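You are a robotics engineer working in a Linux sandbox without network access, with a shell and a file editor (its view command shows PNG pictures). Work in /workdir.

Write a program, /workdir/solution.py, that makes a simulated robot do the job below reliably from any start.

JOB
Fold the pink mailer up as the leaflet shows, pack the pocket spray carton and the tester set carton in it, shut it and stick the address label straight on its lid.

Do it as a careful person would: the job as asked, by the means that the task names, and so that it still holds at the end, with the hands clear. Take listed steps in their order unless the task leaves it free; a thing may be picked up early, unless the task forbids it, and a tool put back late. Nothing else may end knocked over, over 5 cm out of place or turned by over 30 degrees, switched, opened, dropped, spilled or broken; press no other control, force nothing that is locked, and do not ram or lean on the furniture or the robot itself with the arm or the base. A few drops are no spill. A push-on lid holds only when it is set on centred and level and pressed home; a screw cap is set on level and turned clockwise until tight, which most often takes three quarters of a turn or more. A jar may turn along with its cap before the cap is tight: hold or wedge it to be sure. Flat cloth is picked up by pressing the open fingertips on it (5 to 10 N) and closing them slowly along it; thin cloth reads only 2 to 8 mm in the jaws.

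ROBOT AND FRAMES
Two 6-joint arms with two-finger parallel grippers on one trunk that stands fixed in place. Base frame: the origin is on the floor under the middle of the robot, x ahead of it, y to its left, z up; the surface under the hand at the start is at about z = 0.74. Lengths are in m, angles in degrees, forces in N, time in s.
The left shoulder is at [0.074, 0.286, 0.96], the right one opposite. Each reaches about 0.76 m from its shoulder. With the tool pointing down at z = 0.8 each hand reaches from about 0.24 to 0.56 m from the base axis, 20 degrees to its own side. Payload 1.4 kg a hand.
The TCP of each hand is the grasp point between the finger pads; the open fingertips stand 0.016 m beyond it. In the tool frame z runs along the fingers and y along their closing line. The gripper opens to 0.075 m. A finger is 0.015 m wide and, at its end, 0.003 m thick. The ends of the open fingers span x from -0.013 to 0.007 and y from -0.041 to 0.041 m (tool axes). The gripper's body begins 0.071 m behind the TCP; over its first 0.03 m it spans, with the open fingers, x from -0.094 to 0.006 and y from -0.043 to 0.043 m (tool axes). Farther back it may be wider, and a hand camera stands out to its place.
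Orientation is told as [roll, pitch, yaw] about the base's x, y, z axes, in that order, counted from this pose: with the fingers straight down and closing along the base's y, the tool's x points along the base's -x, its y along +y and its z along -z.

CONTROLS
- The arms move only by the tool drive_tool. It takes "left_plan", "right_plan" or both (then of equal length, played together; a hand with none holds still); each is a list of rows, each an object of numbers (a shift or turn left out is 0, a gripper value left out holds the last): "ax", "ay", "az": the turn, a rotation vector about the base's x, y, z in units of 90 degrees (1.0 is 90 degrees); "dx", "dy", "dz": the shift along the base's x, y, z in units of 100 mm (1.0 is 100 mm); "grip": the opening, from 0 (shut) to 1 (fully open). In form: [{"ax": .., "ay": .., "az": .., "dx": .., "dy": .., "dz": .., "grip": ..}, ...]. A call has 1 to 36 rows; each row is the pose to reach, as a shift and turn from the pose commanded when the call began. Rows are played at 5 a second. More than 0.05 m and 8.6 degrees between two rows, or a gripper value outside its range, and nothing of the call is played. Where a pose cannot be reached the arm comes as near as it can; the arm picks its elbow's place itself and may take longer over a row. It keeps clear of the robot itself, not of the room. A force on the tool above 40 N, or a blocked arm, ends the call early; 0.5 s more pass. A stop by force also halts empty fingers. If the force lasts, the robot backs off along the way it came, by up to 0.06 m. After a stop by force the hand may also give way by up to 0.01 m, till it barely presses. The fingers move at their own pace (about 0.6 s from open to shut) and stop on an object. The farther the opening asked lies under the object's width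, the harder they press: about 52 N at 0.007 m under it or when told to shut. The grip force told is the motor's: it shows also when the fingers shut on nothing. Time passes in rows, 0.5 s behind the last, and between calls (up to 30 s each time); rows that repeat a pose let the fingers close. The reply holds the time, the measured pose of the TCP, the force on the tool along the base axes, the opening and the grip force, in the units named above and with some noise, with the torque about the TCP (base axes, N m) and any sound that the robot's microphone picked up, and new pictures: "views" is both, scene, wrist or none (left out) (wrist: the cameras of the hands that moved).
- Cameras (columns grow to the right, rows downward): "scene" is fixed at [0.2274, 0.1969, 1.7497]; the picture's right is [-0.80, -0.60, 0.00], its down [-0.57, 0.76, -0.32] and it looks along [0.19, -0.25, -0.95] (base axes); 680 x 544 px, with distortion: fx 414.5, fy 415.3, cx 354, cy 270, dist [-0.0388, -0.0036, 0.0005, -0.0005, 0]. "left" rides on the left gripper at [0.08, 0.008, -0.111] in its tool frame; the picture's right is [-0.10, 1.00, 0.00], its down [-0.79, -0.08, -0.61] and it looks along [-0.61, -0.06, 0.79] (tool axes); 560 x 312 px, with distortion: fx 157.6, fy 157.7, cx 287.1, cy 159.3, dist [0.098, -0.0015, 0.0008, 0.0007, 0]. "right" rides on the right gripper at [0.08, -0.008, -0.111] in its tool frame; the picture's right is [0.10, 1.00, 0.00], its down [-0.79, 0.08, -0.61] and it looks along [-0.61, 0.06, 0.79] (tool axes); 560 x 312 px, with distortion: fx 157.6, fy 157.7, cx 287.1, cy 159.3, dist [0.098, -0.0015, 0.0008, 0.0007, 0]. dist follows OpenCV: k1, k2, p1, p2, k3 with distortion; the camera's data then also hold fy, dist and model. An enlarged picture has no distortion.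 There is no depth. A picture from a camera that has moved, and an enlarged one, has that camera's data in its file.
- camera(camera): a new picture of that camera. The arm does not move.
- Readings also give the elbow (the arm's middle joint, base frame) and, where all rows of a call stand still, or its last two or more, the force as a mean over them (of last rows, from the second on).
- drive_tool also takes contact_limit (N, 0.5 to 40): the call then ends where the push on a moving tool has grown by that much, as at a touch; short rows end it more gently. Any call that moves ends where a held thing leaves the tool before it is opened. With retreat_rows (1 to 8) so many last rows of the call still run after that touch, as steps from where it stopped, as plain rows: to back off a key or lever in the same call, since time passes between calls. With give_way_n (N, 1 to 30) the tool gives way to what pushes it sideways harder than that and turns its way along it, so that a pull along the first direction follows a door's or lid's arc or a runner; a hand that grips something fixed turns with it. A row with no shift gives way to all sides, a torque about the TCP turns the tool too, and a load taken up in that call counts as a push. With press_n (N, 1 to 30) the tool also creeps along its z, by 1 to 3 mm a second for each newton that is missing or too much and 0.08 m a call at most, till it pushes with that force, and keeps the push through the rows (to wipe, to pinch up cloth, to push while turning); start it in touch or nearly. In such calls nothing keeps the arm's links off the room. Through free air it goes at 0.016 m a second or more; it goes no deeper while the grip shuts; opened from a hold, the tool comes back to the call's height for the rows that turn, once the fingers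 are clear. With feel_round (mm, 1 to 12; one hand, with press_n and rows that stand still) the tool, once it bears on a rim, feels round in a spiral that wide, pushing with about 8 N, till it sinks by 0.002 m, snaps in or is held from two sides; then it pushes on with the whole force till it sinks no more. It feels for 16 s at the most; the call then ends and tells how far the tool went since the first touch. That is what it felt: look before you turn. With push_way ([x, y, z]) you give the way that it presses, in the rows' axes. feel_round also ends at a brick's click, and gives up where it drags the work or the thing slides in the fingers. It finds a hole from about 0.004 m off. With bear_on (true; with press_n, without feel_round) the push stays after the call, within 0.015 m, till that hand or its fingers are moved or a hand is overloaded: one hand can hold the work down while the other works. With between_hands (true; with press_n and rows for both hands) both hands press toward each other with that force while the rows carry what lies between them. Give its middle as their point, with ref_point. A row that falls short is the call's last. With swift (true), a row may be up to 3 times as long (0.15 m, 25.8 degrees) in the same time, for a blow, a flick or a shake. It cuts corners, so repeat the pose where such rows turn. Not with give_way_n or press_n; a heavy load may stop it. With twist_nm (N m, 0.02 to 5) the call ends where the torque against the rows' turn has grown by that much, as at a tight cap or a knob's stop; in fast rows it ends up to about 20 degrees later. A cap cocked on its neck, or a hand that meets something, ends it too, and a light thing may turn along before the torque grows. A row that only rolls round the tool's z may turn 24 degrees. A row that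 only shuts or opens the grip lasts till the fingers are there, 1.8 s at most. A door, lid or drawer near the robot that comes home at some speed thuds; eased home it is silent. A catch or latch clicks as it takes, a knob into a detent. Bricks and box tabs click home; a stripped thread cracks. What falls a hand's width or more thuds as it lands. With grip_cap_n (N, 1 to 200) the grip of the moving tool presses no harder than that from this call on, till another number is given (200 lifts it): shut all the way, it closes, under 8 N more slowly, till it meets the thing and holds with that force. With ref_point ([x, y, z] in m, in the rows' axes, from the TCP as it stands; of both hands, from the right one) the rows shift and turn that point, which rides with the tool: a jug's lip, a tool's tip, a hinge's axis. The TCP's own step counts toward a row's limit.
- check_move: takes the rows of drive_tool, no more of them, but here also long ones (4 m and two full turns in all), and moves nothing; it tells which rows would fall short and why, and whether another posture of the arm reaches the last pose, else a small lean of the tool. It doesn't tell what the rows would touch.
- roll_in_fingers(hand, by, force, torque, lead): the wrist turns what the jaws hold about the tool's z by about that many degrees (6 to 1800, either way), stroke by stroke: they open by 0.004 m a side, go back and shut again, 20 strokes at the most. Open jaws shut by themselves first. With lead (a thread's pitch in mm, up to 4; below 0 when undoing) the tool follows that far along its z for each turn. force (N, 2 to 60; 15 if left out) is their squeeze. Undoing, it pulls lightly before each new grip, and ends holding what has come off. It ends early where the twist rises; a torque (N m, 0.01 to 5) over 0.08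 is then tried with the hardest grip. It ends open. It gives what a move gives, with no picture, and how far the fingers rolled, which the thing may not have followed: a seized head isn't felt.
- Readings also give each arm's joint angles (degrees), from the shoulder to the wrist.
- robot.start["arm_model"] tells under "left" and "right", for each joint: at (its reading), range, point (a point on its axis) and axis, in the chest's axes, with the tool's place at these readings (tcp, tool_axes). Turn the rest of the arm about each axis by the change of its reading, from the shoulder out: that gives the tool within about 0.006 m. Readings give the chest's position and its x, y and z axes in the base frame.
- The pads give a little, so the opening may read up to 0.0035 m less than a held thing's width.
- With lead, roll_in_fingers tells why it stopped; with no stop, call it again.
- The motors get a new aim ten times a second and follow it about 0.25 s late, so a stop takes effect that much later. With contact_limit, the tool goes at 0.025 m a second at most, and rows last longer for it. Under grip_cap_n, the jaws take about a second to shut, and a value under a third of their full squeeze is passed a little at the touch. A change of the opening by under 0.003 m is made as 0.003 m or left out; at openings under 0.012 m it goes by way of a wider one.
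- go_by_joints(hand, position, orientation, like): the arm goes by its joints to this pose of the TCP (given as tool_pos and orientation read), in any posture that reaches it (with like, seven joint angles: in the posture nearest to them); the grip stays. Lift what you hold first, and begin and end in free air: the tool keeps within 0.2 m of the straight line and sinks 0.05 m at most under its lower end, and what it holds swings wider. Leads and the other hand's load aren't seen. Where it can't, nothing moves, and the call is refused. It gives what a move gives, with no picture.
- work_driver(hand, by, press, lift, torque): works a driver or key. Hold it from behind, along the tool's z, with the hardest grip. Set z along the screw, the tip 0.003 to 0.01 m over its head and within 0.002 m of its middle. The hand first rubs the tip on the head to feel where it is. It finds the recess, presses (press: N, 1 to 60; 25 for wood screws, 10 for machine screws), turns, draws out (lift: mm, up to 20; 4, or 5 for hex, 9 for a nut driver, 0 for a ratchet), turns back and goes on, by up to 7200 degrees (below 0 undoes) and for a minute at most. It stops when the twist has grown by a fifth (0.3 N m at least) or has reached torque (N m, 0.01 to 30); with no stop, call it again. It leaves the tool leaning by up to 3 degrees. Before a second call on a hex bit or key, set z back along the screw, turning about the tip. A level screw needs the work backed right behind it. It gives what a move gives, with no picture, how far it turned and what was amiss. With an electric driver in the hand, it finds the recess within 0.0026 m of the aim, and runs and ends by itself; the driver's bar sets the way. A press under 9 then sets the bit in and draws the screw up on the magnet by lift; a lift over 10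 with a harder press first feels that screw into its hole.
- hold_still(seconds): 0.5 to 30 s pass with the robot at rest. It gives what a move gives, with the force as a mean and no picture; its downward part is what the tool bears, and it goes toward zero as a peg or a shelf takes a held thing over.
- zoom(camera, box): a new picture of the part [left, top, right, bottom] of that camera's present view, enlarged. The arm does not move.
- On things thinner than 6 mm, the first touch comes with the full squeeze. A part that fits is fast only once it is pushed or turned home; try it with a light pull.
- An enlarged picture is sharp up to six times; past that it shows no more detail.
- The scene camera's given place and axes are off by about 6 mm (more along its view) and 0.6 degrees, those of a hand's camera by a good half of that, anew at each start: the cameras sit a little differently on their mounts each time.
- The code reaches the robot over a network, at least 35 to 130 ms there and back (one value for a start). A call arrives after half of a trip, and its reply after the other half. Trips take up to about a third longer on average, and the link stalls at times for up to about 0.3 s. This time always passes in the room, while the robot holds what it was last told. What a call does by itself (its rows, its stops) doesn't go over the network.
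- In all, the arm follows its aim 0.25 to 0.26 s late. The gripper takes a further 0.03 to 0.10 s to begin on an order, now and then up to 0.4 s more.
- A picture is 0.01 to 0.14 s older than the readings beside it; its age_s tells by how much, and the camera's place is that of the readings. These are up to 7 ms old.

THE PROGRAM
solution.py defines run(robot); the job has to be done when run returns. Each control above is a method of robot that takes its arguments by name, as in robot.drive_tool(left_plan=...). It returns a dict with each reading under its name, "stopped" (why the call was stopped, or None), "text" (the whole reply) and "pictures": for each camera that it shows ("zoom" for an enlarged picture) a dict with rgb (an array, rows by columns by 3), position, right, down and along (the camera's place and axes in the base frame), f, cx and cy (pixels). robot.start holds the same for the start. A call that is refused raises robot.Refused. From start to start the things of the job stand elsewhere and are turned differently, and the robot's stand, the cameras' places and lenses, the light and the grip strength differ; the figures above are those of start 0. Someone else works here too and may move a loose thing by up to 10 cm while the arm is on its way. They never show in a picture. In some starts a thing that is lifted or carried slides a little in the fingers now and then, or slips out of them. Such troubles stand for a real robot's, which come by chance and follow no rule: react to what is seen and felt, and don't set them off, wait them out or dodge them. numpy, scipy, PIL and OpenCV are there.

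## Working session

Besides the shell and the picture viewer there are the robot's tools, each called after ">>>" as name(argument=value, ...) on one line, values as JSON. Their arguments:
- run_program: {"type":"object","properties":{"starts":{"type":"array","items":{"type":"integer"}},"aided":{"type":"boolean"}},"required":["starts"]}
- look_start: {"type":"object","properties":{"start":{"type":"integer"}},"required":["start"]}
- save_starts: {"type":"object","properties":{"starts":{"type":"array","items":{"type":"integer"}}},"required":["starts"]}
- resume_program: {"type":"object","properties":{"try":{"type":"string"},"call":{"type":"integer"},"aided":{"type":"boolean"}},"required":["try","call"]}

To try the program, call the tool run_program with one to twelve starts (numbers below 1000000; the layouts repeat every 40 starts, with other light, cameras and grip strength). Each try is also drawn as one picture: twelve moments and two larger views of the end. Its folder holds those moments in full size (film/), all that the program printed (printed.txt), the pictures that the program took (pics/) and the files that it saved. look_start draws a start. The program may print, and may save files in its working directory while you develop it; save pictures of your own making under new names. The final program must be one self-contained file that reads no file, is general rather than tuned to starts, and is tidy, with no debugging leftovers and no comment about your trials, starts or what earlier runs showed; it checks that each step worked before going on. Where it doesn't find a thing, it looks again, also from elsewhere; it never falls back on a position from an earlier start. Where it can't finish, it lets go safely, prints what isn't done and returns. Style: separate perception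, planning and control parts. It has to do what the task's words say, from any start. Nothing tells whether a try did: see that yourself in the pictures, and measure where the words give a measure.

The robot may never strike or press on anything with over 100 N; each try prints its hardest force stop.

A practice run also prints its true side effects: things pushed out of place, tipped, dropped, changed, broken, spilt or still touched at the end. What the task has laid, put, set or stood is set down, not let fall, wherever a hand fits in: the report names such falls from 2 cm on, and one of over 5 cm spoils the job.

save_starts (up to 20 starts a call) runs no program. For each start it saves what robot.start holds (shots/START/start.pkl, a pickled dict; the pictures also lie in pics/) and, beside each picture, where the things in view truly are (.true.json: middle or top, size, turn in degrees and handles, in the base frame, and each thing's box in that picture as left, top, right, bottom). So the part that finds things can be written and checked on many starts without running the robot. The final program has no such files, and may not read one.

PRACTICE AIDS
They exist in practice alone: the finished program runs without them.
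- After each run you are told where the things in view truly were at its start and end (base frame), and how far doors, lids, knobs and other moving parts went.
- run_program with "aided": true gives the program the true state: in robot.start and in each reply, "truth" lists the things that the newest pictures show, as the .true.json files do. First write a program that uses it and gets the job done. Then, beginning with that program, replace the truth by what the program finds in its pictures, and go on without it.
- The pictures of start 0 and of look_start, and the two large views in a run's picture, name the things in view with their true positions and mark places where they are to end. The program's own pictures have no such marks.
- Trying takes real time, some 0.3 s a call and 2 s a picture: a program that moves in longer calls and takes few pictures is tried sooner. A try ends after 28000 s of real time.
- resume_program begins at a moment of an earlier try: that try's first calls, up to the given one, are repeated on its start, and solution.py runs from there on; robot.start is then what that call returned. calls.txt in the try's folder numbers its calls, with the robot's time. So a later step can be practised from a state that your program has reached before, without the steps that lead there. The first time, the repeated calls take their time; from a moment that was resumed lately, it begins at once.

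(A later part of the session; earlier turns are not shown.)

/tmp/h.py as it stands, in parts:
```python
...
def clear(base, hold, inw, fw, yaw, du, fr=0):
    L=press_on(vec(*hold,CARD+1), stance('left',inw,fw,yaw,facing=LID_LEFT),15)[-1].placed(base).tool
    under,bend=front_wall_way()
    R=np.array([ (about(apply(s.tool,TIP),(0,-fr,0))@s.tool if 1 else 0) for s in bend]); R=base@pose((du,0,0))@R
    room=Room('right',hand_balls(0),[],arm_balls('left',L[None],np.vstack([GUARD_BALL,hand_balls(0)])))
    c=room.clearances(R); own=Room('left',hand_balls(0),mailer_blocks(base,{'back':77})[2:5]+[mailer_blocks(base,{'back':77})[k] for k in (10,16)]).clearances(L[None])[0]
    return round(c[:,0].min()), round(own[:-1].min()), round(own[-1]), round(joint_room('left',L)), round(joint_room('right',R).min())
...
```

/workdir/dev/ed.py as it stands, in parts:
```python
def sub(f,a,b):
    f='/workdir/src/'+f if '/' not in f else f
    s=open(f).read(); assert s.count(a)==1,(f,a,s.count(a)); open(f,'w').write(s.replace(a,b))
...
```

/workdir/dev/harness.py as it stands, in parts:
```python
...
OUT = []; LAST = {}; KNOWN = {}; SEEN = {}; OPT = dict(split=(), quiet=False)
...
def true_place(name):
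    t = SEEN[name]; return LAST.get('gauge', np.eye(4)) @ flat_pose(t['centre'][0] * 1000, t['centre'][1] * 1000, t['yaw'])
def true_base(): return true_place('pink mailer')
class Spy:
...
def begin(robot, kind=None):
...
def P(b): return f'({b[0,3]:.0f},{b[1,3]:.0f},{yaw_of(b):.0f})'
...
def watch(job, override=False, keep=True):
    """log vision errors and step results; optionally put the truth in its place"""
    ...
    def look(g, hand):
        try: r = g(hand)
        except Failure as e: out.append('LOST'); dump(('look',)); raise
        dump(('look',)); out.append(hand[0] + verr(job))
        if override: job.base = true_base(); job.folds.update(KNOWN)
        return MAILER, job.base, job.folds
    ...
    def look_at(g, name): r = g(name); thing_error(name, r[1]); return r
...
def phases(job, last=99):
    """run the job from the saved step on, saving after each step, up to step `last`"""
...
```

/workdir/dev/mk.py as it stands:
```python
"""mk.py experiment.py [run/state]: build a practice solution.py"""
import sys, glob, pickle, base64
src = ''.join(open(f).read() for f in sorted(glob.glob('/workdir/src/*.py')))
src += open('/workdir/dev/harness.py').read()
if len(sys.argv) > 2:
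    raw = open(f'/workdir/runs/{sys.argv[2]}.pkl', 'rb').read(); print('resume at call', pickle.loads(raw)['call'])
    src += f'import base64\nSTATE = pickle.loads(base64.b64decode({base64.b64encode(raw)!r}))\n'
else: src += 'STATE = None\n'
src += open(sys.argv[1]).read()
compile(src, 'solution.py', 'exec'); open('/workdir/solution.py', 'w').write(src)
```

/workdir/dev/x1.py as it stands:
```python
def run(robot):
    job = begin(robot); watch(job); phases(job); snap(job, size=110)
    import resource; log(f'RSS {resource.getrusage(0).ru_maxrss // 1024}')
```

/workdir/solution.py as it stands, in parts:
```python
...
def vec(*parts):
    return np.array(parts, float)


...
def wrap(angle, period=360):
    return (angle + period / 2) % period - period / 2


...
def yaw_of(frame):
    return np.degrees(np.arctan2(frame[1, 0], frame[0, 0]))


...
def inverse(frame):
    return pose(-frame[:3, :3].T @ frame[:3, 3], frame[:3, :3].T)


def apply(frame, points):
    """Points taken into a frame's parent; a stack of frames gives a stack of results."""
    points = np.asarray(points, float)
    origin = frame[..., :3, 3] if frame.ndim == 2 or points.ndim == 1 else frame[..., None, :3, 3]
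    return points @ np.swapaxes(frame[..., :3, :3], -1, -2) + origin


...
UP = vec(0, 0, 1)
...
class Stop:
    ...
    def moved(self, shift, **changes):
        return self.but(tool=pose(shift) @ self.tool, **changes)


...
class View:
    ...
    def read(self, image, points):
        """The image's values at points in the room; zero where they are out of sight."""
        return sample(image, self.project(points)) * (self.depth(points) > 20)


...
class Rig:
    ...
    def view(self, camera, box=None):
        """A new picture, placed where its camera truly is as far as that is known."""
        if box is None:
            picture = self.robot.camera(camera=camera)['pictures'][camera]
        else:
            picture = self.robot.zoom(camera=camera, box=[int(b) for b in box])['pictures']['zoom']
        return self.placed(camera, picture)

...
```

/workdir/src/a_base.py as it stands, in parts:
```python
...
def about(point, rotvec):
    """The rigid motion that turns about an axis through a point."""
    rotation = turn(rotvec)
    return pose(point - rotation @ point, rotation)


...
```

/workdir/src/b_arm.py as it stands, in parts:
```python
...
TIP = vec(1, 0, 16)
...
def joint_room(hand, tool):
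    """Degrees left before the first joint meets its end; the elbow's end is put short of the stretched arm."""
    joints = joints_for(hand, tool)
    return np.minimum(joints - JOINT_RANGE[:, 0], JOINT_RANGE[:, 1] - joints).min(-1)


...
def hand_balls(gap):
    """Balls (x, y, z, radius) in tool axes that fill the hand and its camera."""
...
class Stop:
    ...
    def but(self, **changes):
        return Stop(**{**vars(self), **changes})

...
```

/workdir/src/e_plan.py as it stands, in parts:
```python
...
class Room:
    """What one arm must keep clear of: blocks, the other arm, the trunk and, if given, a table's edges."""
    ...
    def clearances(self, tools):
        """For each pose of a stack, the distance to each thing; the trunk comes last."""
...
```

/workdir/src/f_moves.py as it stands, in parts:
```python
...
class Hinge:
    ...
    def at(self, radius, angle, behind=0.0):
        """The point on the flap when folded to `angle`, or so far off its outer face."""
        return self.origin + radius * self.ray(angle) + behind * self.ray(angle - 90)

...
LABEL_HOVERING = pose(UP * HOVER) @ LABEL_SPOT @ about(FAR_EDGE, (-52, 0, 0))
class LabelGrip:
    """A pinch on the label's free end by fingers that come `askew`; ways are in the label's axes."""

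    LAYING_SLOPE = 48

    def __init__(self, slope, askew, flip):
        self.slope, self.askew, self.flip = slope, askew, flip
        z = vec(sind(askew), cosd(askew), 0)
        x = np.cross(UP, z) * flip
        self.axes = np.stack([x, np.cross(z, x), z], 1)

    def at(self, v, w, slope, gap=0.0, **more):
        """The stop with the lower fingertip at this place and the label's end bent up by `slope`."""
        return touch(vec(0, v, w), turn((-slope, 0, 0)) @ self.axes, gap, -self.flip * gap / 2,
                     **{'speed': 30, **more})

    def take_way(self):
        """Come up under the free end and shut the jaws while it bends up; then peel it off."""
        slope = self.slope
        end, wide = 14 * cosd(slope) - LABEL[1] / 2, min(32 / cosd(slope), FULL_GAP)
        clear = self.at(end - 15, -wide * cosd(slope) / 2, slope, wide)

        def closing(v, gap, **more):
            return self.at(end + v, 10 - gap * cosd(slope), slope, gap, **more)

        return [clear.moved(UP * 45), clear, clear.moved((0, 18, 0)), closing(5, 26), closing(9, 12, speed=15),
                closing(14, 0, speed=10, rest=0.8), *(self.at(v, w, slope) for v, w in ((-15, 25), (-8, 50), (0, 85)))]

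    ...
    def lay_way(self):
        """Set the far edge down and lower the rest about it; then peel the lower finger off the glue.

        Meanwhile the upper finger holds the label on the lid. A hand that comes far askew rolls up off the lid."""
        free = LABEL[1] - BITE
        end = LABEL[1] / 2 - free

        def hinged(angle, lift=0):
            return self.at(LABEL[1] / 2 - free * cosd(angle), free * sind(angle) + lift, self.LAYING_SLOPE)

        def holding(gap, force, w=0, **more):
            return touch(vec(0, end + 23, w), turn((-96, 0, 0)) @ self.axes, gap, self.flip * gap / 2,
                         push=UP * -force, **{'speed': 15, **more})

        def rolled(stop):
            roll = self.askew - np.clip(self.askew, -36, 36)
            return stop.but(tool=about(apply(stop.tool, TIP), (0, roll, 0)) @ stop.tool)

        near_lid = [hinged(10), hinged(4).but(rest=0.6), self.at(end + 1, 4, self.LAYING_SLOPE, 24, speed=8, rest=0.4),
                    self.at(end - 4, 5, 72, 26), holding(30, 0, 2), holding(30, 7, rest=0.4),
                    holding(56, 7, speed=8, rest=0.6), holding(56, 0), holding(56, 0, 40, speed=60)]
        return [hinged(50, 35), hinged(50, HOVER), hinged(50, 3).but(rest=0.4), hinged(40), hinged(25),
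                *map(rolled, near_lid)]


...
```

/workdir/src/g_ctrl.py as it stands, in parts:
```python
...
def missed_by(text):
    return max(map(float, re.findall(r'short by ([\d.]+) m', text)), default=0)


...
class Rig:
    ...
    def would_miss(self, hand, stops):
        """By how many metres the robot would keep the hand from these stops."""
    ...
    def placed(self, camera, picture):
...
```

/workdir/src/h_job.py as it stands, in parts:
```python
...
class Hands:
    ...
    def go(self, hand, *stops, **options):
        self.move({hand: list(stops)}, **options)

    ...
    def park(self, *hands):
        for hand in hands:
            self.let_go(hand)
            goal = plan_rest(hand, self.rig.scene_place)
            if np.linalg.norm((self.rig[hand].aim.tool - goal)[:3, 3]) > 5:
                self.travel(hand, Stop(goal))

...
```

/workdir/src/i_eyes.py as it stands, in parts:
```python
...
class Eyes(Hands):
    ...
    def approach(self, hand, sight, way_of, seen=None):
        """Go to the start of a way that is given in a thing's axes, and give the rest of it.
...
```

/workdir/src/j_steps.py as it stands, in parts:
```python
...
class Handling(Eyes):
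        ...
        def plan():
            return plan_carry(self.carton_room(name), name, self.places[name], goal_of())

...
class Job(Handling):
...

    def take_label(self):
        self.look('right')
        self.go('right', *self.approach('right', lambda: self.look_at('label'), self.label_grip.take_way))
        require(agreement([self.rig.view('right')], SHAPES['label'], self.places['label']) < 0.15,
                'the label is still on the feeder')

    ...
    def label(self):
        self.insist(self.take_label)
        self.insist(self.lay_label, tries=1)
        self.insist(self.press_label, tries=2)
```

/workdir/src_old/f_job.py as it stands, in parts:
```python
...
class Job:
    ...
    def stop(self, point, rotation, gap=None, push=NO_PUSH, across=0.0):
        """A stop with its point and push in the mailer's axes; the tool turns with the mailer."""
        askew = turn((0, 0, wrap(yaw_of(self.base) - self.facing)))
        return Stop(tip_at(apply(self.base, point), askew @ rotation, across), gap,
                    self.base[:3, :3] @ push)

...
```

```bash
cd /workdir && python - <<'E'
exec(open('/workdir/dev/ed.py').read())
sub('f_moves.py', '''        return [clear.moved(UP * 45), clear, clear.moved((0, 18, 0)), closing(5, 26), closing(9, 12, speed=15),
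                closing(14, 0, speed=10, rest=0.8), *(self.at(v, w, slope) for v, w in ((-15, 25), (-8, 50), (0, 85)))]''',
'''        return [clear.moved(UP * 45), clear, clear.moved((0, 18, 0), rest=0.4), closing(5, 26, speed=6, rest=0.4),
                closing(9, 12, speed=4, rest=0.4), closing(14, 0, speed=10, rest=0.8),
                *(self.at(v, w, slope) for v, w in ((-15, 25), (-8, 50), (0, 85)))]''')
sub('f_moves.py', '''"""Come up under the free end and shut the jaws while it bends up; then peel it off."""''',
'''"""Come up under the free end and shut the jaws while it bends up; then peel it off.

        Jaws that shut faster than the arm follows would shove the label back."""''')
E
cat dev/ed.py
cat > dev/mk2.py <<'E'
"""mk2.py experiment.py state run...: one build for many resumed states"""
import sys, glob, pickle, base64, zlib
src = ''.join(open(f).read() for f in sorted(glob.glob('/workdir/src/*.py'))) + open('/workdir/dev/harness.py').read()
raws = []
for r in sys.argv[3:]:
    raw = open(f'/workdir/runs/{r}/{sys.argv[2]}.pkl', 'rb').read(); d = pickle.loads(raw); print(r, d['call'], d.get('grip'), d['job']['places']['label'][:2, 3].round()); raws.append(raw)
src += f'''import base64, zlib
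STATES = [pickle.loads(r) for r in pickle.loads(zlib.decompress(base64.b64decode({base64.b64encode(zlib.compress(pickle.dumps(raws)))!r})))]
STATE = None
def pick(robot):
    global STATE
    p = vec(*robot.camera(camera='scene')['pictures']['scene']['position']) * 1000
    STATE = min(STATES, key=lambda s: np.linalg.norm(s['scene_place'] - p))
'''
src += open(sys.argv[1]).read()
compile(src, 'solution.py', 'exec'); open('/workdir/solution.py', 'w').write(src); print(len(src))
E
cat > dev/x4.py <<'E'
def I(v): return '[' + ' '.join(f'{x:.0f}' for x in v) + ']'
def run(robot):
    pick(robot); job = begin(robot); watch(job); OPT['verbose'] = True; OPT['save'] = False
    arm = job.rig['right']; hover = job.look_at_hovering_label
    def hovering():
        job.rig.view('right'); job.rig.view('scene'); t = SEEN['address label']
        c = apply(inverse(true_base()) @ LAST['gauge'], vec(*t['centre']) * 1000)
        s = hover(); OUT.append(f'hover err{I(c - LABEL_HOVERING[:3, 3])} yaw{wrap(yaw_of(true_place("address label")) - yaw_of(true_base())):.0f} tilt{t["tilt"]} shift{I(job.base[:3, :3].T @ s)}'); return s
    job.look_at_hovering_label = hovering
    phases(job)
E
python dev/mk2.py dev/x4.py s22 $(ls -d runs/210_* runs/213_* runs/212_* | while read d; do [ -f $d/s22.pkl ] && basename $d; done)
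```

```text
def sub(f,a,b):
    f='/workdir/src/'+f if '/' not in f else f
    s=open(f).read(); assert s.count(a)==1,(f,a,s.count(a)); open(f,'w').write(s.replace(a,b))
def cut(f,a,b,new=''):
    """replace from marker a up to marker b (None: end of file)"""
    f='/workdir/src/'+f if '/' not in f else f
    s=open(f).read(); assert s.count(a)==1,(f,a,s.count(a)); i=s.index(a); j=len(s) if b is None else s.index(b,i+1)
    open(f,'w').write(s[:i]+new+s[j:])
def add(f,new): open('/workdir/src/'+f,'a').write(new)
210_start204 503 (60, -53, 1) [ 232. -319.]
210_start209 569 (75, -15, -1) [ 267. -264.]
210_start210 522 (60, 0, -1) [ 420. -336.]
210_start212 480 (60, 0, -1) [ 530. -337.]
210_start215 558 (60, 0, -1) [ 312. -314.]
210_start220 517 (60, 0, -1) [ 464. -344.]
210_start223 478 (60, 0, -1) [ 432. -360.]
210_start226 520 (75, -30, -1) [ 240. -270.]
210_start231 562 (60, 0, -1) [ 426. -265.]
210_start234 503 (60, 0, -1) [ 556. -244.]
213_start201 570 (60, -15, 1) [ 481. -411.]
213_start208 509 (60, -30, 1) [ 396. -377.]
213_start213 476 (60, -30, 1) [ 465. -285.]
213_start216 528 (60, 0, -1) [ 459. -323.]
213_start224 517 (60, -30, 1) [ 399. -337.]
213_start227 517 (60, -30, 1) [ 401. -380.]
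213_start228 556 (50, -30, 1) [ 362. -476.]
213_start229 519 (60, 0, -1) [ 344. -360.]
213_start230 499 (60, 0, -1) [ 560. -329.]
213_start233 506 (60, 0, -1) [ 554. -283.]
213_start235 526 (60, 0, -1) [ 344. -430.]
213_start268 539 (55, -30, 1) [ 364. -475.]
2756087
```

>>> resume_program(try="213_start230", call=499, aided=true)

```text
start 230: the program ran to its end; ended at 1037 s after 51 calls; force stops 0; side effects: none; picture: runs/217_start230/film.png
truly, at the start (base frame, m): pink mailer middle [0.412, -0.054, 0.741], turned -71.0 degrees; pocket spray carton middle [0.57, 0.224, 0.749], turned -11.0 degrees; pink mailer inside top [0.415, -0.053, 0.742], turned -71.0 degrees; tester set carton middle [0.423, 0.218, 0.748], turned -119.0 degrees; address label middle [0.564, -0.316, 0.815], turned -128.0 degrees; pink mailer front wall middle [0.336, -0.08, 0.741], turned to 0.0 degrees (shut 90.0, open 0.0); pink mailer right front ear middle [0.371, -0.181, 0.741], turned to -0.0 degrees (shut 90.0, open 0.0); pink mailer right outer wall middle [0.449, -0.165, 0.741], turned to -0.0 degrees (shut 90.0, open 0.0); pink mailer right wall top middle [0.459, -0.195, 0.741], turned to -0.0 degrees (shut 90.0, open 0.0); pink mailer left front ear middle [0.303, 0.021, 0.741], turned to -0.0 degrees (shut 90.0, open 0.0); pink mailer right inner wall middle [0.469, -0.225, 0.741], turned to -0.0 degrees (shut 90.0, open 0.0); pink mailer left outer wall middle [0.374, 0.056, 0.741], turned to -0.0 degrees (shut 90.0, open 0.0); pink mailer right back ear middle [0.52, -0.13, 0.741], turned to 0.0 degrees (shut 90.0, open 0.0); pink mailer back wall middle [0.488, -0.029, 0.741], turned to -0.0 degrees (shut 90.0, open 0.0); pink mailer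 left wall top middle [0.364, 0.086, 0.741], turned to -0.0 degrees (shut 90.0, open 0.0); pink mailer left back ear middle [0.452, 0.072, 0.741], turned to 0.0 degrees (shut 90.0, open 0.0)
truly, at the end (base frame, m): address label middle [0.391, -0.015, 0.799], turned -90.0 degrees; label feeder middle [0.597, -0.343, 0.777], turned -128.0 degrees; pink mailer right wall top middle [0.384, -0.077, 0.799], turned to 95.5 degrees (shut 90.0, open 0.0)
truly, parts that move: pink mailer front wall turns from 90 (shut) to 0 (open) degrees: 0 at the start, 0 to 89.4 on the way, 89.4 at the end; pink mailer right front ear turns from 90 (shut) to 0 (open) degrees: -0 at the start, -0 to 89.4 on the way, 89.4 at the end; pink mailer right outer wall turns from 90 (shut) to 0 (open) degrees: -0 at the start, -0 to 89.6 on the way, 89.6 at the end; pink mailer right wall top turns from 90 (shut) to 0 (open) degrees: -0 at the start, -0 to 95.6 on the way, 95.5 at the end; pink mailer left front ear turns from 90 (shut) to 0 (open) degrees: -0 at the start, -0 to 89.4 on the way, 89.4 at the end; pink mailer right inner wall turns from 90 (shut) to 0 (open) degrees: -0 at the start, -0 to 83.8 on the way, 83.8 at the end; pink mailer left outer wall turns from 90 (shut) to 0 (open) degrees: -0 at the start, -0 to 89.6 on the way, 89.6 at the end; pink mailer right back ear turns from 90 (shut) to 0 (open) degrees: 0 at the start, 0 to 0 on the way, 0 at the end
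take_label r<-2,-0,-1 w+90/101> la<7,1,-0> MOVED la<8,1,-0> 
lay_label hover err[-6 -7 0] yaw-1 tilt52 shift[6 5 0] 
press_label la<-0,1,-0> on(23,5,0) la<-0,0,-1> on(23,6,0) 
END t=1037 i+84 i-96 t+96 t-84 sp(1,14,1)z11 te(3,1,-179)z29 la(23,6,0)z59
```

>>> resume_program(try="213_start233", call=506, aided=true)

```text
start 233: the program ran to its end; ended at 1137 s after 51 calls; force stops 0; side effects: none; picture: runs/218_start233/film.png
truly, at the start (base frame, m): pink mailer middle [0.363, 0.03, 0.741], turned -92.0 degrees; pocket spray carton middle [0.437, 0.344, 0.749], turned -29.0 degrees; pink mailer inside top [0.367, 0.03, 0.742], turned -92.0 degrees; tester set carton middle [0.592, 0.186, 0.748], turned 152.0 degrees; address label middle [0.566, -0.275, 0.815], turned -116.0 degrees; pink mailer right wall top middle [0.359, -0.118, 0.741], turned to -0.0 degrees (shut 90.0, open 0.0); pink mailer right outer wall middle [0.36, -0.086, 0.741], turned to -0.0 degrees (shut 90.0, open 0.0); pink mailer right front ear middle [0.281, -0.074, 0.741], turned to -0.0 degrees (shut 90.0, open 0.0); pink mailer right inner wall middle [0.358, -0.15, 0.741], turned to -0.0 degrees (shut 90.0, open 0.0); pink mailer right back ear middle [0.439, -0.078, 0.741], turned to 0.0 degrees (shut 90.0, open 0.0); pink mailer front wall middle [0.283, 0.033, 0.741], turned to -0.0 degrees (shut 90.0, open 0.0); pink mailer back wall middle [0.444, 0.028, 0.741], turned to -0.0 degrees (shut 90.0, open 0.0); pink mailer left inner wall middle [0.368, 0.21, 0.741], turned to 0.0 degrees (shut 90.0, open 0.0); pink mailer left wall top middle [0.367, 0.179, 0.741], turned to -0.0 degrees (shut 90.0, open 0.0); pink mailer right lid wing middle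 [0.52, -0.073, 0.741], turned to 0.0 degrees (shut 90.0, open 0.0); pink mailer left outer wall middle [0.366, 0.147, 0.741], turned to -0.0 degrees (shut 90.0, open 0.0)
truly, at the end (base frame, m): pink mailer middle [0.406, 0.006, 0.741], turned -93.0 degrees; address label middle [0.41, -0.012, 0.799], turned -93.0 degrees; label feeder middle [0.605, -0.293, 0.777], turned -116.0 degrees; pink mailer right wall top middle [0.402, -0.078, 0.8], turned to 92.2 degrees (shut 90.0, open 0.0)
truly, parts that move: pink mailer right wall top turns from 90 (shut) to 0 (open) degrees: -0 at the start, -0 to 96.1 on the way, 92.2 at the end; pink mailer right outer wall turns from 90 (shut) to 0 (open) degrees: -0 at the start, -0.1 to 90.4 on the way, 89.5 at the end; pink mailer right front ear turns from 90 (shut) to 0 (open) degrees: -0 at the start, -16.1 to 141.6 on the way, 89.4 at the end; pink mailer right inner wall turns from 90 (shut) to 0 (open) degrees: -0 at the start, -0.1 to 109.3 on the way, 87.1 at the end; pink mailer right back ear turns from 90 (shut) to 0 (open) degrees: 0 at the start, -5.6 to 144.6 on the way, 89.5 at the end; pink mailer front wall turns from 90 (shut) to 0 (open) degrees: -0 at the start, -0 to 143.6 on the way, 89.4 at the end; pink mailer back wall turns from 90 (shut) to 0 (open) degrees: -0 at the start, -0.2 to 138.8 on the way, 91 at the end; pink mailer left inner wall turns from 90 (shut) to 0 (open) degrees: 0 at the start, 0 to 107.1 on the way, 94.9 at the end
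take_label r<1,-2,1 w-90/101 w+90/100> la<2,2,0> MOVED la<1,2,0> 
lay_label hover err[-3 -7 1] yaw1 tilt52 shift[-3 5 0] 
press_label la<2,1,0> on(18,4,0) la<0,0,0> on(18,3,-0) 
END t=1136 i-95 t-84 sp(2,14,-1)z11 te(-2,7,180)z29 la(18,5,0)z59
```

>>> resume_program(try="210_start204", call=503, aided=true)

```text
start 204: the program ran to its end; ended at 1118 s after 101 calls; force stops 1, the hardest at 40 N; side effects: none; picture: runs/219_start204/film.png
truly, at the start (base frame, m): pink mailer middle [0.289, 0.006, 0.741], turned -83.0 degrees; pocket spray carton middle [0.242, 0.289, 0.749], turned -132.0 degrees; pink mailer inside top [0.293, 0.006, 0.742], turned -83.0 degrees; tester set carton middle [0.52, 0.275, 0.748], turned 1.0 degrees; address label middle [0.23, -0.312, 0.815], turned -67.0 degrees; pink mailer left inner wall middle [0.266, 0.184, 0.741], turned to 0.0 degrees (shut 90.0, open 0.0); pink mailer left wall top middle [0.27, 0.153, 0.741], turned to -0.0 degrees (shut 90.0, open 0.0); pink mailer right outer wall middle [0.303, -0.11, 0.741], turned to -0.0 degrees (shut 90.0, open 0.0); pink mailer right wall top middle [0.307, -0.142, 0.741], turned to -0.0 degrees (shut 90.0, open 0.0); pink mailer left back ear middle [0.354, 0.121, 0.741], turned to 0.0 degrees (shut 90.0, open 0.0); pink mailer left outer wall middle [0.274, 0.121, 0.741], turned to -0.0 degrees (shut 90.0, open 0.0); pink mailer right inner wall middle [0.311, -0.173, 0.741], turned to -0.0 degrees (shut 90.0, open 0.0); pink mailer right back ear middle [0.38, -0.09, 0.741], turned to 0.0 degrees (shut 90.0, open 0.0); pink mailer right front ear middle [0.224, -0.11, 0.741], turned to -0.0 degrees (shut 90.0, open 0.0); pink mailer left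 lid wing middle [0.436, 0.124, 0.741], turned to 0.0 degrees (shut 90.0, open 0.0); label feeder middle [0.27, -0.295, 0.777], turned -67.0 degrees
truly, at the end (base frame, m): address label middle [0.23, -0.312, 0.815], turned -67.0 degrees; label feeder middle [0.27, -0.295, 0.777], turned -67.0 degrees; pink mailer right wall top middle [0.367, -0.102, 0.799], turned to 95.4 degrees (shut 90.0, open 0.0); pink mailer right outer wall middle [0.367, -0.105, 0.771], turned to 89.6 degrees (shut 90.0, open 0.0); pink mailer right inner wall middle [0.366, -0.099, 0.771], turned to 83.9 degrees (shut 90.0, open 0.0); pink mailer right lid wing middle [0.366, -0.093, 0.776], turned to 95.4 degrees (shut 90.0, open 0.0)
truly, parts that move: pink mailer left inner wall turns from 90 (shut) to 0 (open) degrees: 0 at the start, 0 to 110.1 on the way, 96 at the end; pink mailer left wall top turns from 90 (shut) to 0 (open) degrees: -0 at the start, -0 to 99.3 on the way, 83.3 at the end; pink mailer right outer wall turns from 90 (shut) to 0 (open) degrees: -0 at the start, -0.3 to 90.2 on the way, 89.6 at the end; pink mailer right wall top turns from 90 (shut) to 0 (open) degrees: -0 at the start, -0.1 to 95.6 on the way, 95.4 at the end; pink mailer left back ear turns from 90 (shut) to 0 (open) degrees: 0 at the start, -10.2 to 146.9 on the way, 89.5 at the end; pink mailer left outer wall turns from 90 (shut) to 0 (open) degrees: -0 at the start, -0 to 90.4 on the way, 89.6 at the end; pink mailer right inner wall turns from 90 (shut) to 0 (open) degrees: -0 at the start, -0 to 108.9 on the way, 83.9 at the end; pink mailer right back ear turns from 90 (shut) to 0 (open) degrees: 0 at the start, -10.2 to 145.4 on the way, 89.5 at the end
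FAIL take_label: a hand was stopped on its way r<1,-7,-0 w-90/102> la<-0,-9,0> MOVED la<-1,-10,0> !(right hand short: row 3 (row 3: BOdy; s) 
FAIL take_label: a hand was stopped on its way CLEAR@529(a hand was stopped on its way) r<1,-7,-0 w-90/102> la<-1,-10,0> MOVED la<-1,-10,0> !(right hand short: row 3 (row 3: BOdy; s) 
FAIL take_label: a hand was stopped on its way CLEAR@561(a hand was stopped on its way) r<1,-7,0 w-90/102> la<-1,-10,0> MOVED la<-1,-9,0> !(right hand short: row 3 (row 3: BOdy; s) 
GAVE UP in step 23: a hand was stopped on its way
END t=1118 i+84 i-96 t+95 t-83 sp(-4,14,-179)z11 te(-7,10,2)z29 la(270,-168,14)z75
```

```bash
cd /workdir; cat > dev/x4.py <<'E'
def I(v): return '[' + ' '.join(f'{x:.0f}' for x in v) + ']'
def run(robot):
    pick(robot); job = begin(robot); arm = job.rig['right']
    job.look_at('label'); place = job.places['label']; print(P(place))
    job.park('right')
    for flip in (1, -1):
      for askew in (-30, -45, -53, -60, -70):
        o = []
        for slope in (50, 60, 70, 78):
            g = LabelGrip(slope, askew, flip); way = [s.placed(place) for s in g.take_way()]
            tools = np.array([s.tool for s in way])
            text = robot.check_move(right_plan=arm.plan(way))['text']
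            rows = re.findall(r'row (\d+)[^;]*?short by ([\d.]+)', text)
            o.append(f"{slope}: j{joint_room('right', tools).min():.0f} t{Room('right', hand_balls(30), []).clearances(tools).min():.0f} m{missed_by(text) * 1000:.0f}{'B' if 'body' in text else ''}")
            if (slope, askew, flip) == (60, -53, 1): print(text[:600], I(Room('right', hand_balls(30), []).clearances(tools).min(1)))
        print(flip, askew, ' | '.join(o))
E
python dev/mk2.py dev/x4.py s22 210_start204; grep -n "class Room" -A 45 src/e_plan.py; grep -n "TRUNK" src/*.py
```

```text
210_start204 503 (60, -53, 1) [ 232. -319.]
244162
53:class Room:
54-    """What one arm must keep clear of: blocks, the other arm, the trunk and, if given, a table's edges."""
55-
56-    def __init__(self, hand, on_hand, blocks, other=None, table=None):
57-        self.hand, self.blocks, self.other, self.table = hand, blocks, other, table
58-        self.on_hand = np.vstack([GUARD_BALL, on_hand])
59-
60-    def clearances(self, tools):
61-        """For each pose of a stack, the distance to each thing; the trunk comes last."""
62-        centres, radii = arm_balls(self.hand, tools, self.on_hand)
63-        found = [(block.distance(centres[:, 1:]) - radii[1:]).min(1) for block in self.blocks]
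64-        if self.other:
65-            spans = np.linalg.norm(centres[:, :, None] - self.other[0][0], axis=-1)
66-            found.append((spans - radii[:, None] - self.other[1]).min((1, 2)))
67-        if self.table:
68-            found.append(self.table.inset(apply(tools, TIP)) / 2)
69-        found.append((TRUNK.distance(centres) - radii).min(1))
70-        return np.stack(found, 1)
71-
72-
73-def by_joints(hand, corners):
74-    """Tool poses close together on straight lines in joint space through the corners."""
75-    joints = [corners[0]]
76-    for start, end in zip(corners, corners[1:]):
77-        tips = apply(tool_pose(hand, [start, end]), TIP)
78-        count = int(max(abs(end - start).max() / 6.5, np.linalg.norm(tips[1] - tips[0]) / 32)) + 1
79-        joints += list(np.linspace(start, end, count + 1)[1:])
80-    return tool_pose(hand, joints)
81-
82-
83-def ways_out(hand, tool, height):
84-    """Joint-space corners of a few ways from a pose up to a height over the table.
85-
86-    An arm that is too far stretched to rise straight up swings up from its shoulder."""
87-    tip, ways = apply(tool, TIP), []
88-    for aside in (vec(0, 0, 0), tool[:3, 2] * -60, vec(-70, 0, 0), vec(-20, SIDE[hand] * 100, 0)):
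89-        rise = max(0.0, TABLE + height - tip[2] - aside[2])
90-        shifts = [aside + UP * rise * part for part in np.linspace(0, 1, int(rise / 55) + 2)]
91-        joints = joints_for(hand, np.array([pose(shift) @ tool for shift in shifts]))
92-        corners = [joints_for(hand, tool)]
93-        for shift, corner in zip(shifts, within_range(joints, 5)):
94-            if corner[2] <= JOINT_RANGE[2, 0] + 5:
95-                below = tip[2] + shift[2] - apply(tool_pose(hand, corners[-1]), TIP)[2]
96-                corner = corners[-1] - (0, np.degrees(below / STRETCHED_REACH), 0, 0, 0, 0)
97-            corners.append(corner)
98-        ways.append([corner for k, corner in enumerate(corners)
src/e_plan.py:35:TRUNK = Trunk(pose((0, 0, 660)), (320, 1200, 390))
src/e_plan.py:69:        found.append((TRUNK.distance(centres) - radii).min(1))
src/f_places.py:63:                 'trunk': shortfall(self.clearance(TRUNK, bases, self.hands), 22, 3)
src/f_places.py:64:                 + shortfall(self.clearance(TRUNK, bases, self.card), -15, 12)}
```

>>> resume_program(try="210_start204", call=503, aided=true)

```text
start 204: the program ran to its end; ended at 1001 s after 48 calls; force stops 0; side effects: none; picture: runs/220_start204/film.png
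truly, at the start (base frame, m): pink mailer middle [0.289, 0.006, 0.741], turned -83.0 degrees; pocket spray carton middle [0.242, 0.289, 0.749], turned -132.0 degrees; pink mailer inside top [0.293, 0.006, 0.742], turned -83.0 degrees; tester set carton middle [0.52, 0.275, 0.748], turned 1.0 degrees; address label middle [0.23, -0.312, 0.815], turned -67.0 degrees; pink mailer left inner wall middle [0.266, 0.184, 0.741], turned to 0.0 degrees (shut 90.0, open 0.0); pink mailer left wall top middle [0.27, 0.153, 0.741], turned to -0.0 degrees (shut 90.0, open 0.0); pink mailer right outer wall middle [0.303, -0.11, 0.741], turned to -0.0 degrees (shut 90.0, open 0.0); pink mailer right wall top middle [0.307, -0.142, 0.741], turned to -0.0 degrees (shut 90.0, open 0.0); pink mailer left back ear middle [0.354, 0.121, 0.741], turned to 0.0 degrees (shut 90.0, open 0.0); pink mailer left outer wall middle [0.274, 0.121, 0.741], turned to -0.0 degrees (shut 90.0, open 0.0); pink mailer right inner wall middle [0.311, -0.173, 0.741], turned to -0.0 degrees (shut 90.0, open 0.0); pink mailer right back ear middle [0.38, -0.09, 0.741], turned to 0.0 degrees (shut 90.0, open 0.0); pink mailer right front ear middle [0.224, -0.11, 0.741], turned to -0.0 degrees (shut 90.0, open 0.0); pink mailer left lid wing middle [0.436, 0.124, 0.741], turned to 0.0 degrees (shut 90.0, open 0.0); label feeder middle [0.27, -0.295, 0.777], turned -67.0 degrees
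truly, at the end (base frame, m): address label middle [0.23, -0.312, 0.815], turned -67.0 degrees; label feeder middle [0.27, -0.295, 0.777], turned -67.0 degrees; pink mailer right wall top middle [0.367, -0.102, 0.799], turned to 95.4 degrees (shut 90.0, open 0.0); pink mailer right outer wall middle [0.367, -0.105, 0.771], turned to 89.6 degrees (shut 90.0, open 0.0); pink mailer right inner wall middle [0.366, -0.099, 0.771], turned to 83.9 degrees (shut 90.0, open 0.0); pink mailer right lid wing middle [0.366, -0.093, 0.776], turned to 95.4 degrees (shut 90.0, open 0.0)
truly, parts that move: pink mailer left inner wall turns from 90 (shut) to 0 (open) degrees: 0 at the start, 0 to 96 on the way, 96 at the end; pink mailer left wall top turns from 90 (shut) to 0 (open) degrees: -0 at the start, -0 to 83.3 on the way, 83.3 at the end; pink mailer right outer wall turns from 90 (shut) to 0 (open) degrees: -0 at the start, -0 to 89.6 on the way, 89.6 at the end; pink mailer right wall top turns from 90 (shut) to 0 (open) degrees: -0 at the start, -0 to 95.4 on the way, 95.4 at the end; pink mailer left back ear turns from 90 (shut) to 0 (open) degrees: 0 at the start, 0 to 0 on the way, 0 at the end; pink mailer left outer wall turns from 90 (shut) to 0 (open) degrees: -0 at the start, -0 to 89.6 on the way, 89.6 at the end; pink mailer right inner wall turns from 90 (shut) to 0 (open) degrees: -0 at the start, -0 to 83.9 on the way, 83.9 at the end; pink mailer right back ear turns from 90 (shut) to 0 (open) degrees: 0 at the start, 0 to 0 on the way, 0 at the end
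(225,-318,-68)
1 -30 50: j23 t-19 m21B | 60: j22 t-5 m7B | 70: j20 t6 m25B | 78: j18 t12 m13B
1 -45 50: j12 t-3 m9B | 60: j12 t8 m40B | 70: j12 t12 m21B | 78: j10 t15 m4B
right hand would fall short: row 2, 3, 4, 5, 6, 7 (row 2: the arm would meet the robot's body; short by 0.041 m and 0.0 degrees; another posture of the arm reaches the last pose) [21 15 31 18 16 16 19 33 54]
1 -53 50: j6 t6 m9B | 60: j7 t15 m41B | 70: j7 t17 m5B | 78: j6 t18 m4B
1 -60 50: j1 t13 m9B | 60: j2 t20 m39B | 70: j2 t21 m0 | 78: j1 t21 m0
1 -70 50: j-6 t21 m0 | 60: j-5 t27 m0 | 70: j-5 t26 m0 | 78: j-5 t24 m0
-1 -30 50: j-53 t-24 m76 | 60: j-62 t-12 m75 | 70: j-47 t-1 m8B | 78: j-37 t7 m32B
-1 -45 50: j-42 t-24 m143 | 60: j-56 t-12 m143 | 70: j-60 t2 m28B | 78: j-50 t11 m17B
-1 -53 50: j-37 t-28 m146 | 60: j-51 t-14 m145 | 70: j-62 t2 m145 | 78: j-55 t12 m4B
-1 -60 50: j-34 t-31 m145 | 60: j-46 t-14 m145 | 70: j-59 t2 m144 | 78: j-59 t12 m4B
-1 -70 50: j-29 t-30 m141 | 60: j-41 t-12 m141 | 70: j-53 t4 m144 | 78: j-61 t12 m144
```

```bash
cd /workdir && python - <<'E'
exec(open('/workdir/dev/ed.py').read())
sub('j_steps.py', '''    def take_label(self):
        self.look('right')
        self.go('right', *self.approach('right', lambda: self.look_at('label'), self.label_grip.take_way))
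''', '''    def way_to_label(self):
        """The planned way to take the label, or a steeper and more askew one if the robot finds it too near."""
        planned, best = self.label_grip, (np.inf, None)
        for slope, part in product((planned.slope, 70, 77), (1, 1.1)):
            grip = LabelGrip(slope, planned.askew * part, planned.flip)
            miss = self.rig.would_miss('right', [stop.placed(self.places['label']) for stop in grip.take_way()])
            best = min(best, (miss, grip), key=lambda option: option[0])
            if miss == 0:
                break
        self.label_grip = best[1]
        return self.label_grip.take_way()

    def take_label(self):
        self.look('right')
        self.go('right', *self.approach('right', lambda: self.look_at('label'), self.way_to_label), resumes=30)
''')
E
head -22 src/a_base.py
cat > dev/x4.py <<'E'
def I(v): return '[' + ' '.join(f'{x:.0f}' for x in v) + ']'
def run(robot):
    pick(robot); job = begin(robot); watch(job); OPT['verbose'] = True; OPT['save'] = False
    arm = job.rig['right']; hover = job.look_at_hovering_label
    def hovering():
        job.rig.view('right'); job.rig.view('scene'); t = SEEN['address label']
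        c = apply(inverse(true_base()) @ LAST['gauge'], vec(*t['centre']) * 1000); g = job.label_grip
        s = hover(); OUT.append(f'grip {g.slope} {g.askew:.0f} hover err{I(c - LABEL_HOVERING[:3, 3])} yaw{wrap(yaw_of(true_place("address label")) - yaw_of(true_base())):.0f} tilt{t["tilt"]} shift{I(job.base[:3, :3].T @ s)}'); return s
    job.look_at_hovering_label = hovering
    phases(job)
E
grep -n "itertools" src/*.py
```

```text
"""Fold the pink mailer, pack both cartons, shut it and stick the label on its lid.

All lengths inside the program are millimetres and all angles degrees.
Mailer axes: u to the right, v from the front wall towards the lid, w upwards.
"""
import re
from contextlib import contextmanager, suppress
from itertools import chain

import cv2
import numpy as np
from scipy.spatial import ConvexHull, cKDTree
from scipy.spatial.transform import Rotation

# ============================================================== geometry

TABLE = 740.0
HANDS = ('left', 'right')
SIDE = {'left': 1, 'right': -1}
OTHER = {'left': 'right', 'right': 'left'}
MARK = {'left': '-', 'right': '+'}
DOWN = np.diag([-1.0, 1.0, -1.0])
src/a_base.py:8:from itertools import chain
```

```bash
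cd /workdir && sed -i 's/^from itertools import chain$/from itertools import chain, product/' src/a_base.py && python dev/mk2.py dev/x4.py s22 210_start204 213_start230 213_start233
```

```text
210_start204 503 (60, -53, 1) [ 232. -319.]
213_start230 499 (60, 0, -1) [ 560. -329.]
213_start233 506 (60, 0, -1) [ 554. -283.]
490081
```

>>> resume_program(try="210_start204", call=503, aided=true)

```text
start 204: the program ran to its end; ended at 1152 s after 81 calls; force stops 0; side effects: none; picture: runs/221_start204/film.png
truly, at the start (base frame, m): pink mailer middle [0.289, 0.006, 0.741], turned -83.0 degrees; pocket spray carton middle [0.242, 0.289, 0.749], turned -132.0 degrees; pink mailer inside top [0.293, 0.006, 0.742], turned -83.0 degrees; tester set carton middle [0.52, 0.275, 0.748], turned 1.0 degrees; address label middle [0.23, -0.312, 0.815], turned -67.0 degrees; pink mailer left inner wall middle [0.266, 0.184, 0.741], turned to 0.0 degrees (shut 90.0, open 0.0); pink mailer left wall top middle [0.27, 0.153, 0.741], turned to -0.0 degrees (shut 90.0, open 0.0); pink mailer right outer wall middle [0.303, -0.11, 0.741], turned to -0.0 degrees (shut 90.0, open 0.0); pink mailer right wall top middle [0.307, -0.142, 0.741], turned to -0.0 degrees (shut 90.0, open 0.0); pink mailer left back ear middle [0.354, 0.121, 0.741], turned to 0.0 degrees (shut 90.0, open 0.0); pink mailer left outer wall middle [0.274, 0.121, 0.741], turned to -0.0 degrees (shut 90.0, open 0.0); pink mailer right inner wall middle [0.311, -0.173, 0.741], turned to -0.0 degrees (shut 90.0, open 0.0); pink mailer right back ear middle [0.38, -0.09, 0.741], turned to 0.0 degrees (shut 90.0, open 0.0); pink mailer right front ear middle [0.224, -0.11, 0.741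], turned to -0.0 degrees (shut 90.0, open 0.0); pink mailer left lid wing middle [0.436, 0.124, 0.741], turned to 0.0 degrees (shut 90.0, open 0.0); label feeder middle [0.27, -0.295, 0.777], turned -67.0 degrees
truly, at the end (base frame, m): address label middle [0.368, -0.035, 0.799], turned -88.0 degrees; label feeder middle [0.27, -0.295, 0.777], turned -67.0 degrees; pink mailer right wall top middle [0.375, -0.099, 0.799], turned to 95.3 degrees (shut 90.0, open 0.0); pink mailer right outer wall middle [0.375, -0.102, 0.771], turned to 89.6 degrees (shut 90.0, open 0.0); pink mailer right inner wall middle [0.374, -0.096, 0.771], turned to 84.0 degrees (shut 90.0, open 0.0); pink mailer right lid wing middle [0.374, -0.09, 0.776], turned to 95.3 degrees (shut 90.0, open 0.0)
truly, parts that move: pink mailer left inner wall turns from 90 (shut) to 0 (open) degrees: 0 at the start, 0 to 96 on the way, 96 at the end; pink mailer left wall top turns from 90 (shut) to 0 (open) degrees: -0 at the start, -0 to 83.3 on the way, 83.3 at the end; pink mailer right outer wall turns from 90 (shut) to 0 (open) degrees: -0 at the start, -0 to 89.6 on the way, 89.6 at the end; pink mailer right wall top turns from 90 (shut) to 0 (open) degrees: -0 at the start, -0 to 95.4 on the way, 95.3 at the end; pink mailer left back ear turns from 90 (shut) to 0 (open) degrees: 0 at the start, 0 to 0 on the way, 0 at the end; pink mailer left outer wall turns from 90 (shut) to 0 (open) degrees: -0 at the start, -0 to 89.6 on the way, 89.6 at the end; pink mailer right inner wall turns from 90 (shut) to 0 (open) degrees: -0 at the start, -0 to 84 on the way, 84 at the end; pink mailer right back ear turns from 90 (shut) to 0 (open) degrees: 0 at the start, 0 to 0 on the way, 0 at the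 end
take_label r<1,-7,0 w-90/102> la<-0,-10,0> check(row 2: BO 0.039) check(row 2: BO 0.038) check(row 5: BO 0.004) MOVED la<-1,-9,0> 
lay_label MOVED r<1,-8,0 w-90/102> grip 70 -58 hover err[6 -7 -5] yaw1 tilt53 shift[-6 8 0] 
FAIL press_label: the label does not lie straight on the lid la<2,-3,1> on(20,4,-7) la<3,-2,1> on(20,4,-7) 
FAIL press_label: the label does not lie straight on the lid CLEAR@559(the label does not lie straight on the lid) la<2,-3,1> on(20,4,-7) la<3,-2,1> on(20,4,-7) 
GAVE UP in step 25: the label does not lie straight on the lid
END t=1152 i+84 i-96 t+95 t-83 sp(-2,7,180)z11 te(-5,4,1)z29 la(20,5,-8)z59
```

```bash
cd /workdir && python - <<'E'
exec(open('/workdir/dev/ed.py').read())
sub('f_moves.py', '''            roll = self.askew - np.clip(self.askew, -36, 36)
            return stop.but(tool=about(apply(stop.tool, TIP), (0, roll, 0)) @ stop.tool)
''', '''            tip, roll = apply(stop.tool, TIP), self.askew - np.clip(self.askew, -36, 36)
            twist = 2 * np.degrees(np.arctan(np.tan(np.radians([roll, self.LAYING_SLOPE]) / 2).prod()))
            return stop.but(tool=about(tip, (0, 0, -twist)) @ about(tip, (0, roll, 0)) @ stop.tool)
''')
sub('f_moves.py', '''        Meanwhile the upper finger holds the label on the lid. A hand that comes far askew rolls up off the lid."""''',
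'''        Meanwhile the upper finger holds the label on the lid. A hand that comes far askew rolls up off the lid,
        and turns back by as much as that would twist the bent label."""''')
E
python dev/mk2.py dev/x4.py s22 210_start204
```

```text
210_start204 503 (60, -53, 1) [ 232. -319.]
244750
```

>>> resume_program(try="210_start204", call=503, aided=true)

```text
start 204: the program ran to its end; ended at 1110 s after 64 calls; force stops 0; side effects: none; picture: runs/222_start204/film.png
truly, at the start (base frame, m): pink mailer middle [0.289, 0.006, 0.741], turned -83.0 degrees; pocket spray carton middle [0.242, 0.289, 0.749], turned -132.0 degrees; pink mailer inside top [0.293, 0.006, 0.742], turned -83.0 degrees; tester set carton middle [0.52, 0.275, 0.748], turned 1.0 degrees; address label middle [0.23, -0.312, 0.815], turned -67.0 degrees; pink mailer left inner wall middle [0.266, 0.184, 0.741], turned to 0.0 degrees (shut 90.0, open 0.0); pink mailer left wall top middle [0.27, 0.153, 0.741], turned to -0.0 degrees (shut 90.0, open 0.0); pink mailer right outer wall middle [0.303, -0.11, 0.741], turned to -0.0 degrees (shut 90.0, open 0.0); pink mailer right wall top middle [0.307, -0.142, 0.741], turned to -0.0 degrees (shut 90.0, open 0.0); pink mailer left back ear middle [0.354, 0.121, 0.741], turned to 0.0 degrees (shut 90.0, open 0.0); pink mailer left outer wall middle [0.274, 0.121, 0.741], turned to -0.0 degrees (shut 90.0, open 0.0); pink mailer right inner wall middle [0.311, -0.173, 0.741], turned to -0.0 degrees (shut 90.0, open 0.0); pink mailer right back ear middle [0.38, -0.09, 0.741], turned to 0.0 degrees (shut 90.0, open 0.0); pink mailer right front ear middle [0.224, -0.11, 0.741], turned to -0.0 degrees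 (shut 90.0, open 0.0); pink mailer left lid wing middle [0.436, 0.124, 0.741], turned to 0.0 degrees (shut 90.0, open 0.0); label feeder middle [0.27, -0.295, 0.777], turned -67.0 degrees
truly, at the end (base frame, m): address label middle [0.366, -0.029, 0.799], turned -78.0 degrees; label feeder middle [0.27, -0.295, 0.777], turned -67.0 degrees; pink mailer right wall top middle [0.372, -0.099, 0.799], turned to 95.2 degrees (shut 90.0, open 0.0); pink mailer right front ear middle [0.343, -0.103, 0.769], turned to 89.4 degrees (shut 90.0, open 0.0); pink mailer right outer wall middle [0.373, -0.102, 0.771], turned to 89.6 degrees (shut 90.0, open 0.0); pink mailer right inner wall middle [0.372, -0.095, 0.771], turned to 84.1 degrees (shut 90.0, open 0.0); pink mailer right lid wing middle [0.371, -0.09, 0.776], turned to 95.3 degrees (shut 90.0, open 0.0)
truly, parts that move: pink mailer left inner wall turns from 90 (shut) to 0 (open) degrees: 0 at the start, 0 to 96 on the way, 96 at the end; pink mailer left wall top turns from 90 (shut) to 0 (open) degrees: -0 at the start, -0 to 83.3 on the way, 83.3 at the end; pink mailer right outer wall turns from 90 (shut) to 0 (open) degrees: -0 at the start, -0 to 89.6 on the way, 89.6 at the end; pink mailer right wall top turns from 90 (shut) to 0 (open) degrees: -0 at the start, -0 to 95.4 on the way, 95.2 at the end; pink mailer left back ear turns from 90 (shut) to 0 (open) degrees: 0 at the start, 0 to 0 on the way, 0 at the end; pink mailer left outer wall turns from 90 (shut) to 0 (open) degrees: -0 at the start, -0 to 89.6 on the way, 89.6 at the end; pink mailer right inner wall turns from 90 (shut) to 0 (open) degrees: -0 at the start, -0 to 84.1 on the way, 84.1 at the end; pink mailer right back ear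 turns from 90 (shut) to 0 (open) degrees: 0 at the start, 0 to 0 on the way, 0 at the end
take_label r<2,-6,-0 w-90/102> la<-0,-10,0> check(row 2: BO 0.039) check(row 2: BO 0.038) check(row 5: BO 0.004) MOVED la<-1,-10,0> 
lay_label MOVED r<1,-7,0 w-90/102> grip 70 -58 hover err[7 -9 -1] yaw1 tilt52 shift[-7 8 0] 
press_label la<1,-3,0> on(14,5,2) la<3,-3,-0> on(15,4,2) 
END t=1110 i+84 i-96 t+95 t-83 sp(-1,9,-179)z11 te(-4,6,2)z29 la(15,6,3)z59
```

```bash
cd /workdir && python - <<'E'
exec(open('/workdir/dev/ed.py').read())
sub('f_moves.py', '''            twist = 2 * np.degrees(np.arctan(np.tan(np.radians([roll, self.LAYING_SLOPE]) / 2).prod()))
            return stop.but(tool=about(tip, (0, 0, -twist)) @ about(tip, (0, roll, 0)) @ stop.tool)
''', '''            return stop.but(tool=about(tip, (0, 0, -self.TWIST_PER_ROLL * roll)) @ about(tip, (0, roll, 0)) @ stop.tool)
''')
sub('f_moves.py', '''    LAYING_SLOPE = 48
''', '''    LAYING_SLOPE = 48
    TWIST_PER_ROLL = 0.35
''')
E
awk 'length > 120 {print FILENAME": "FNR}' src/*.py; python dev/mk.py dev/x1.py
```

```text
(no output)
```

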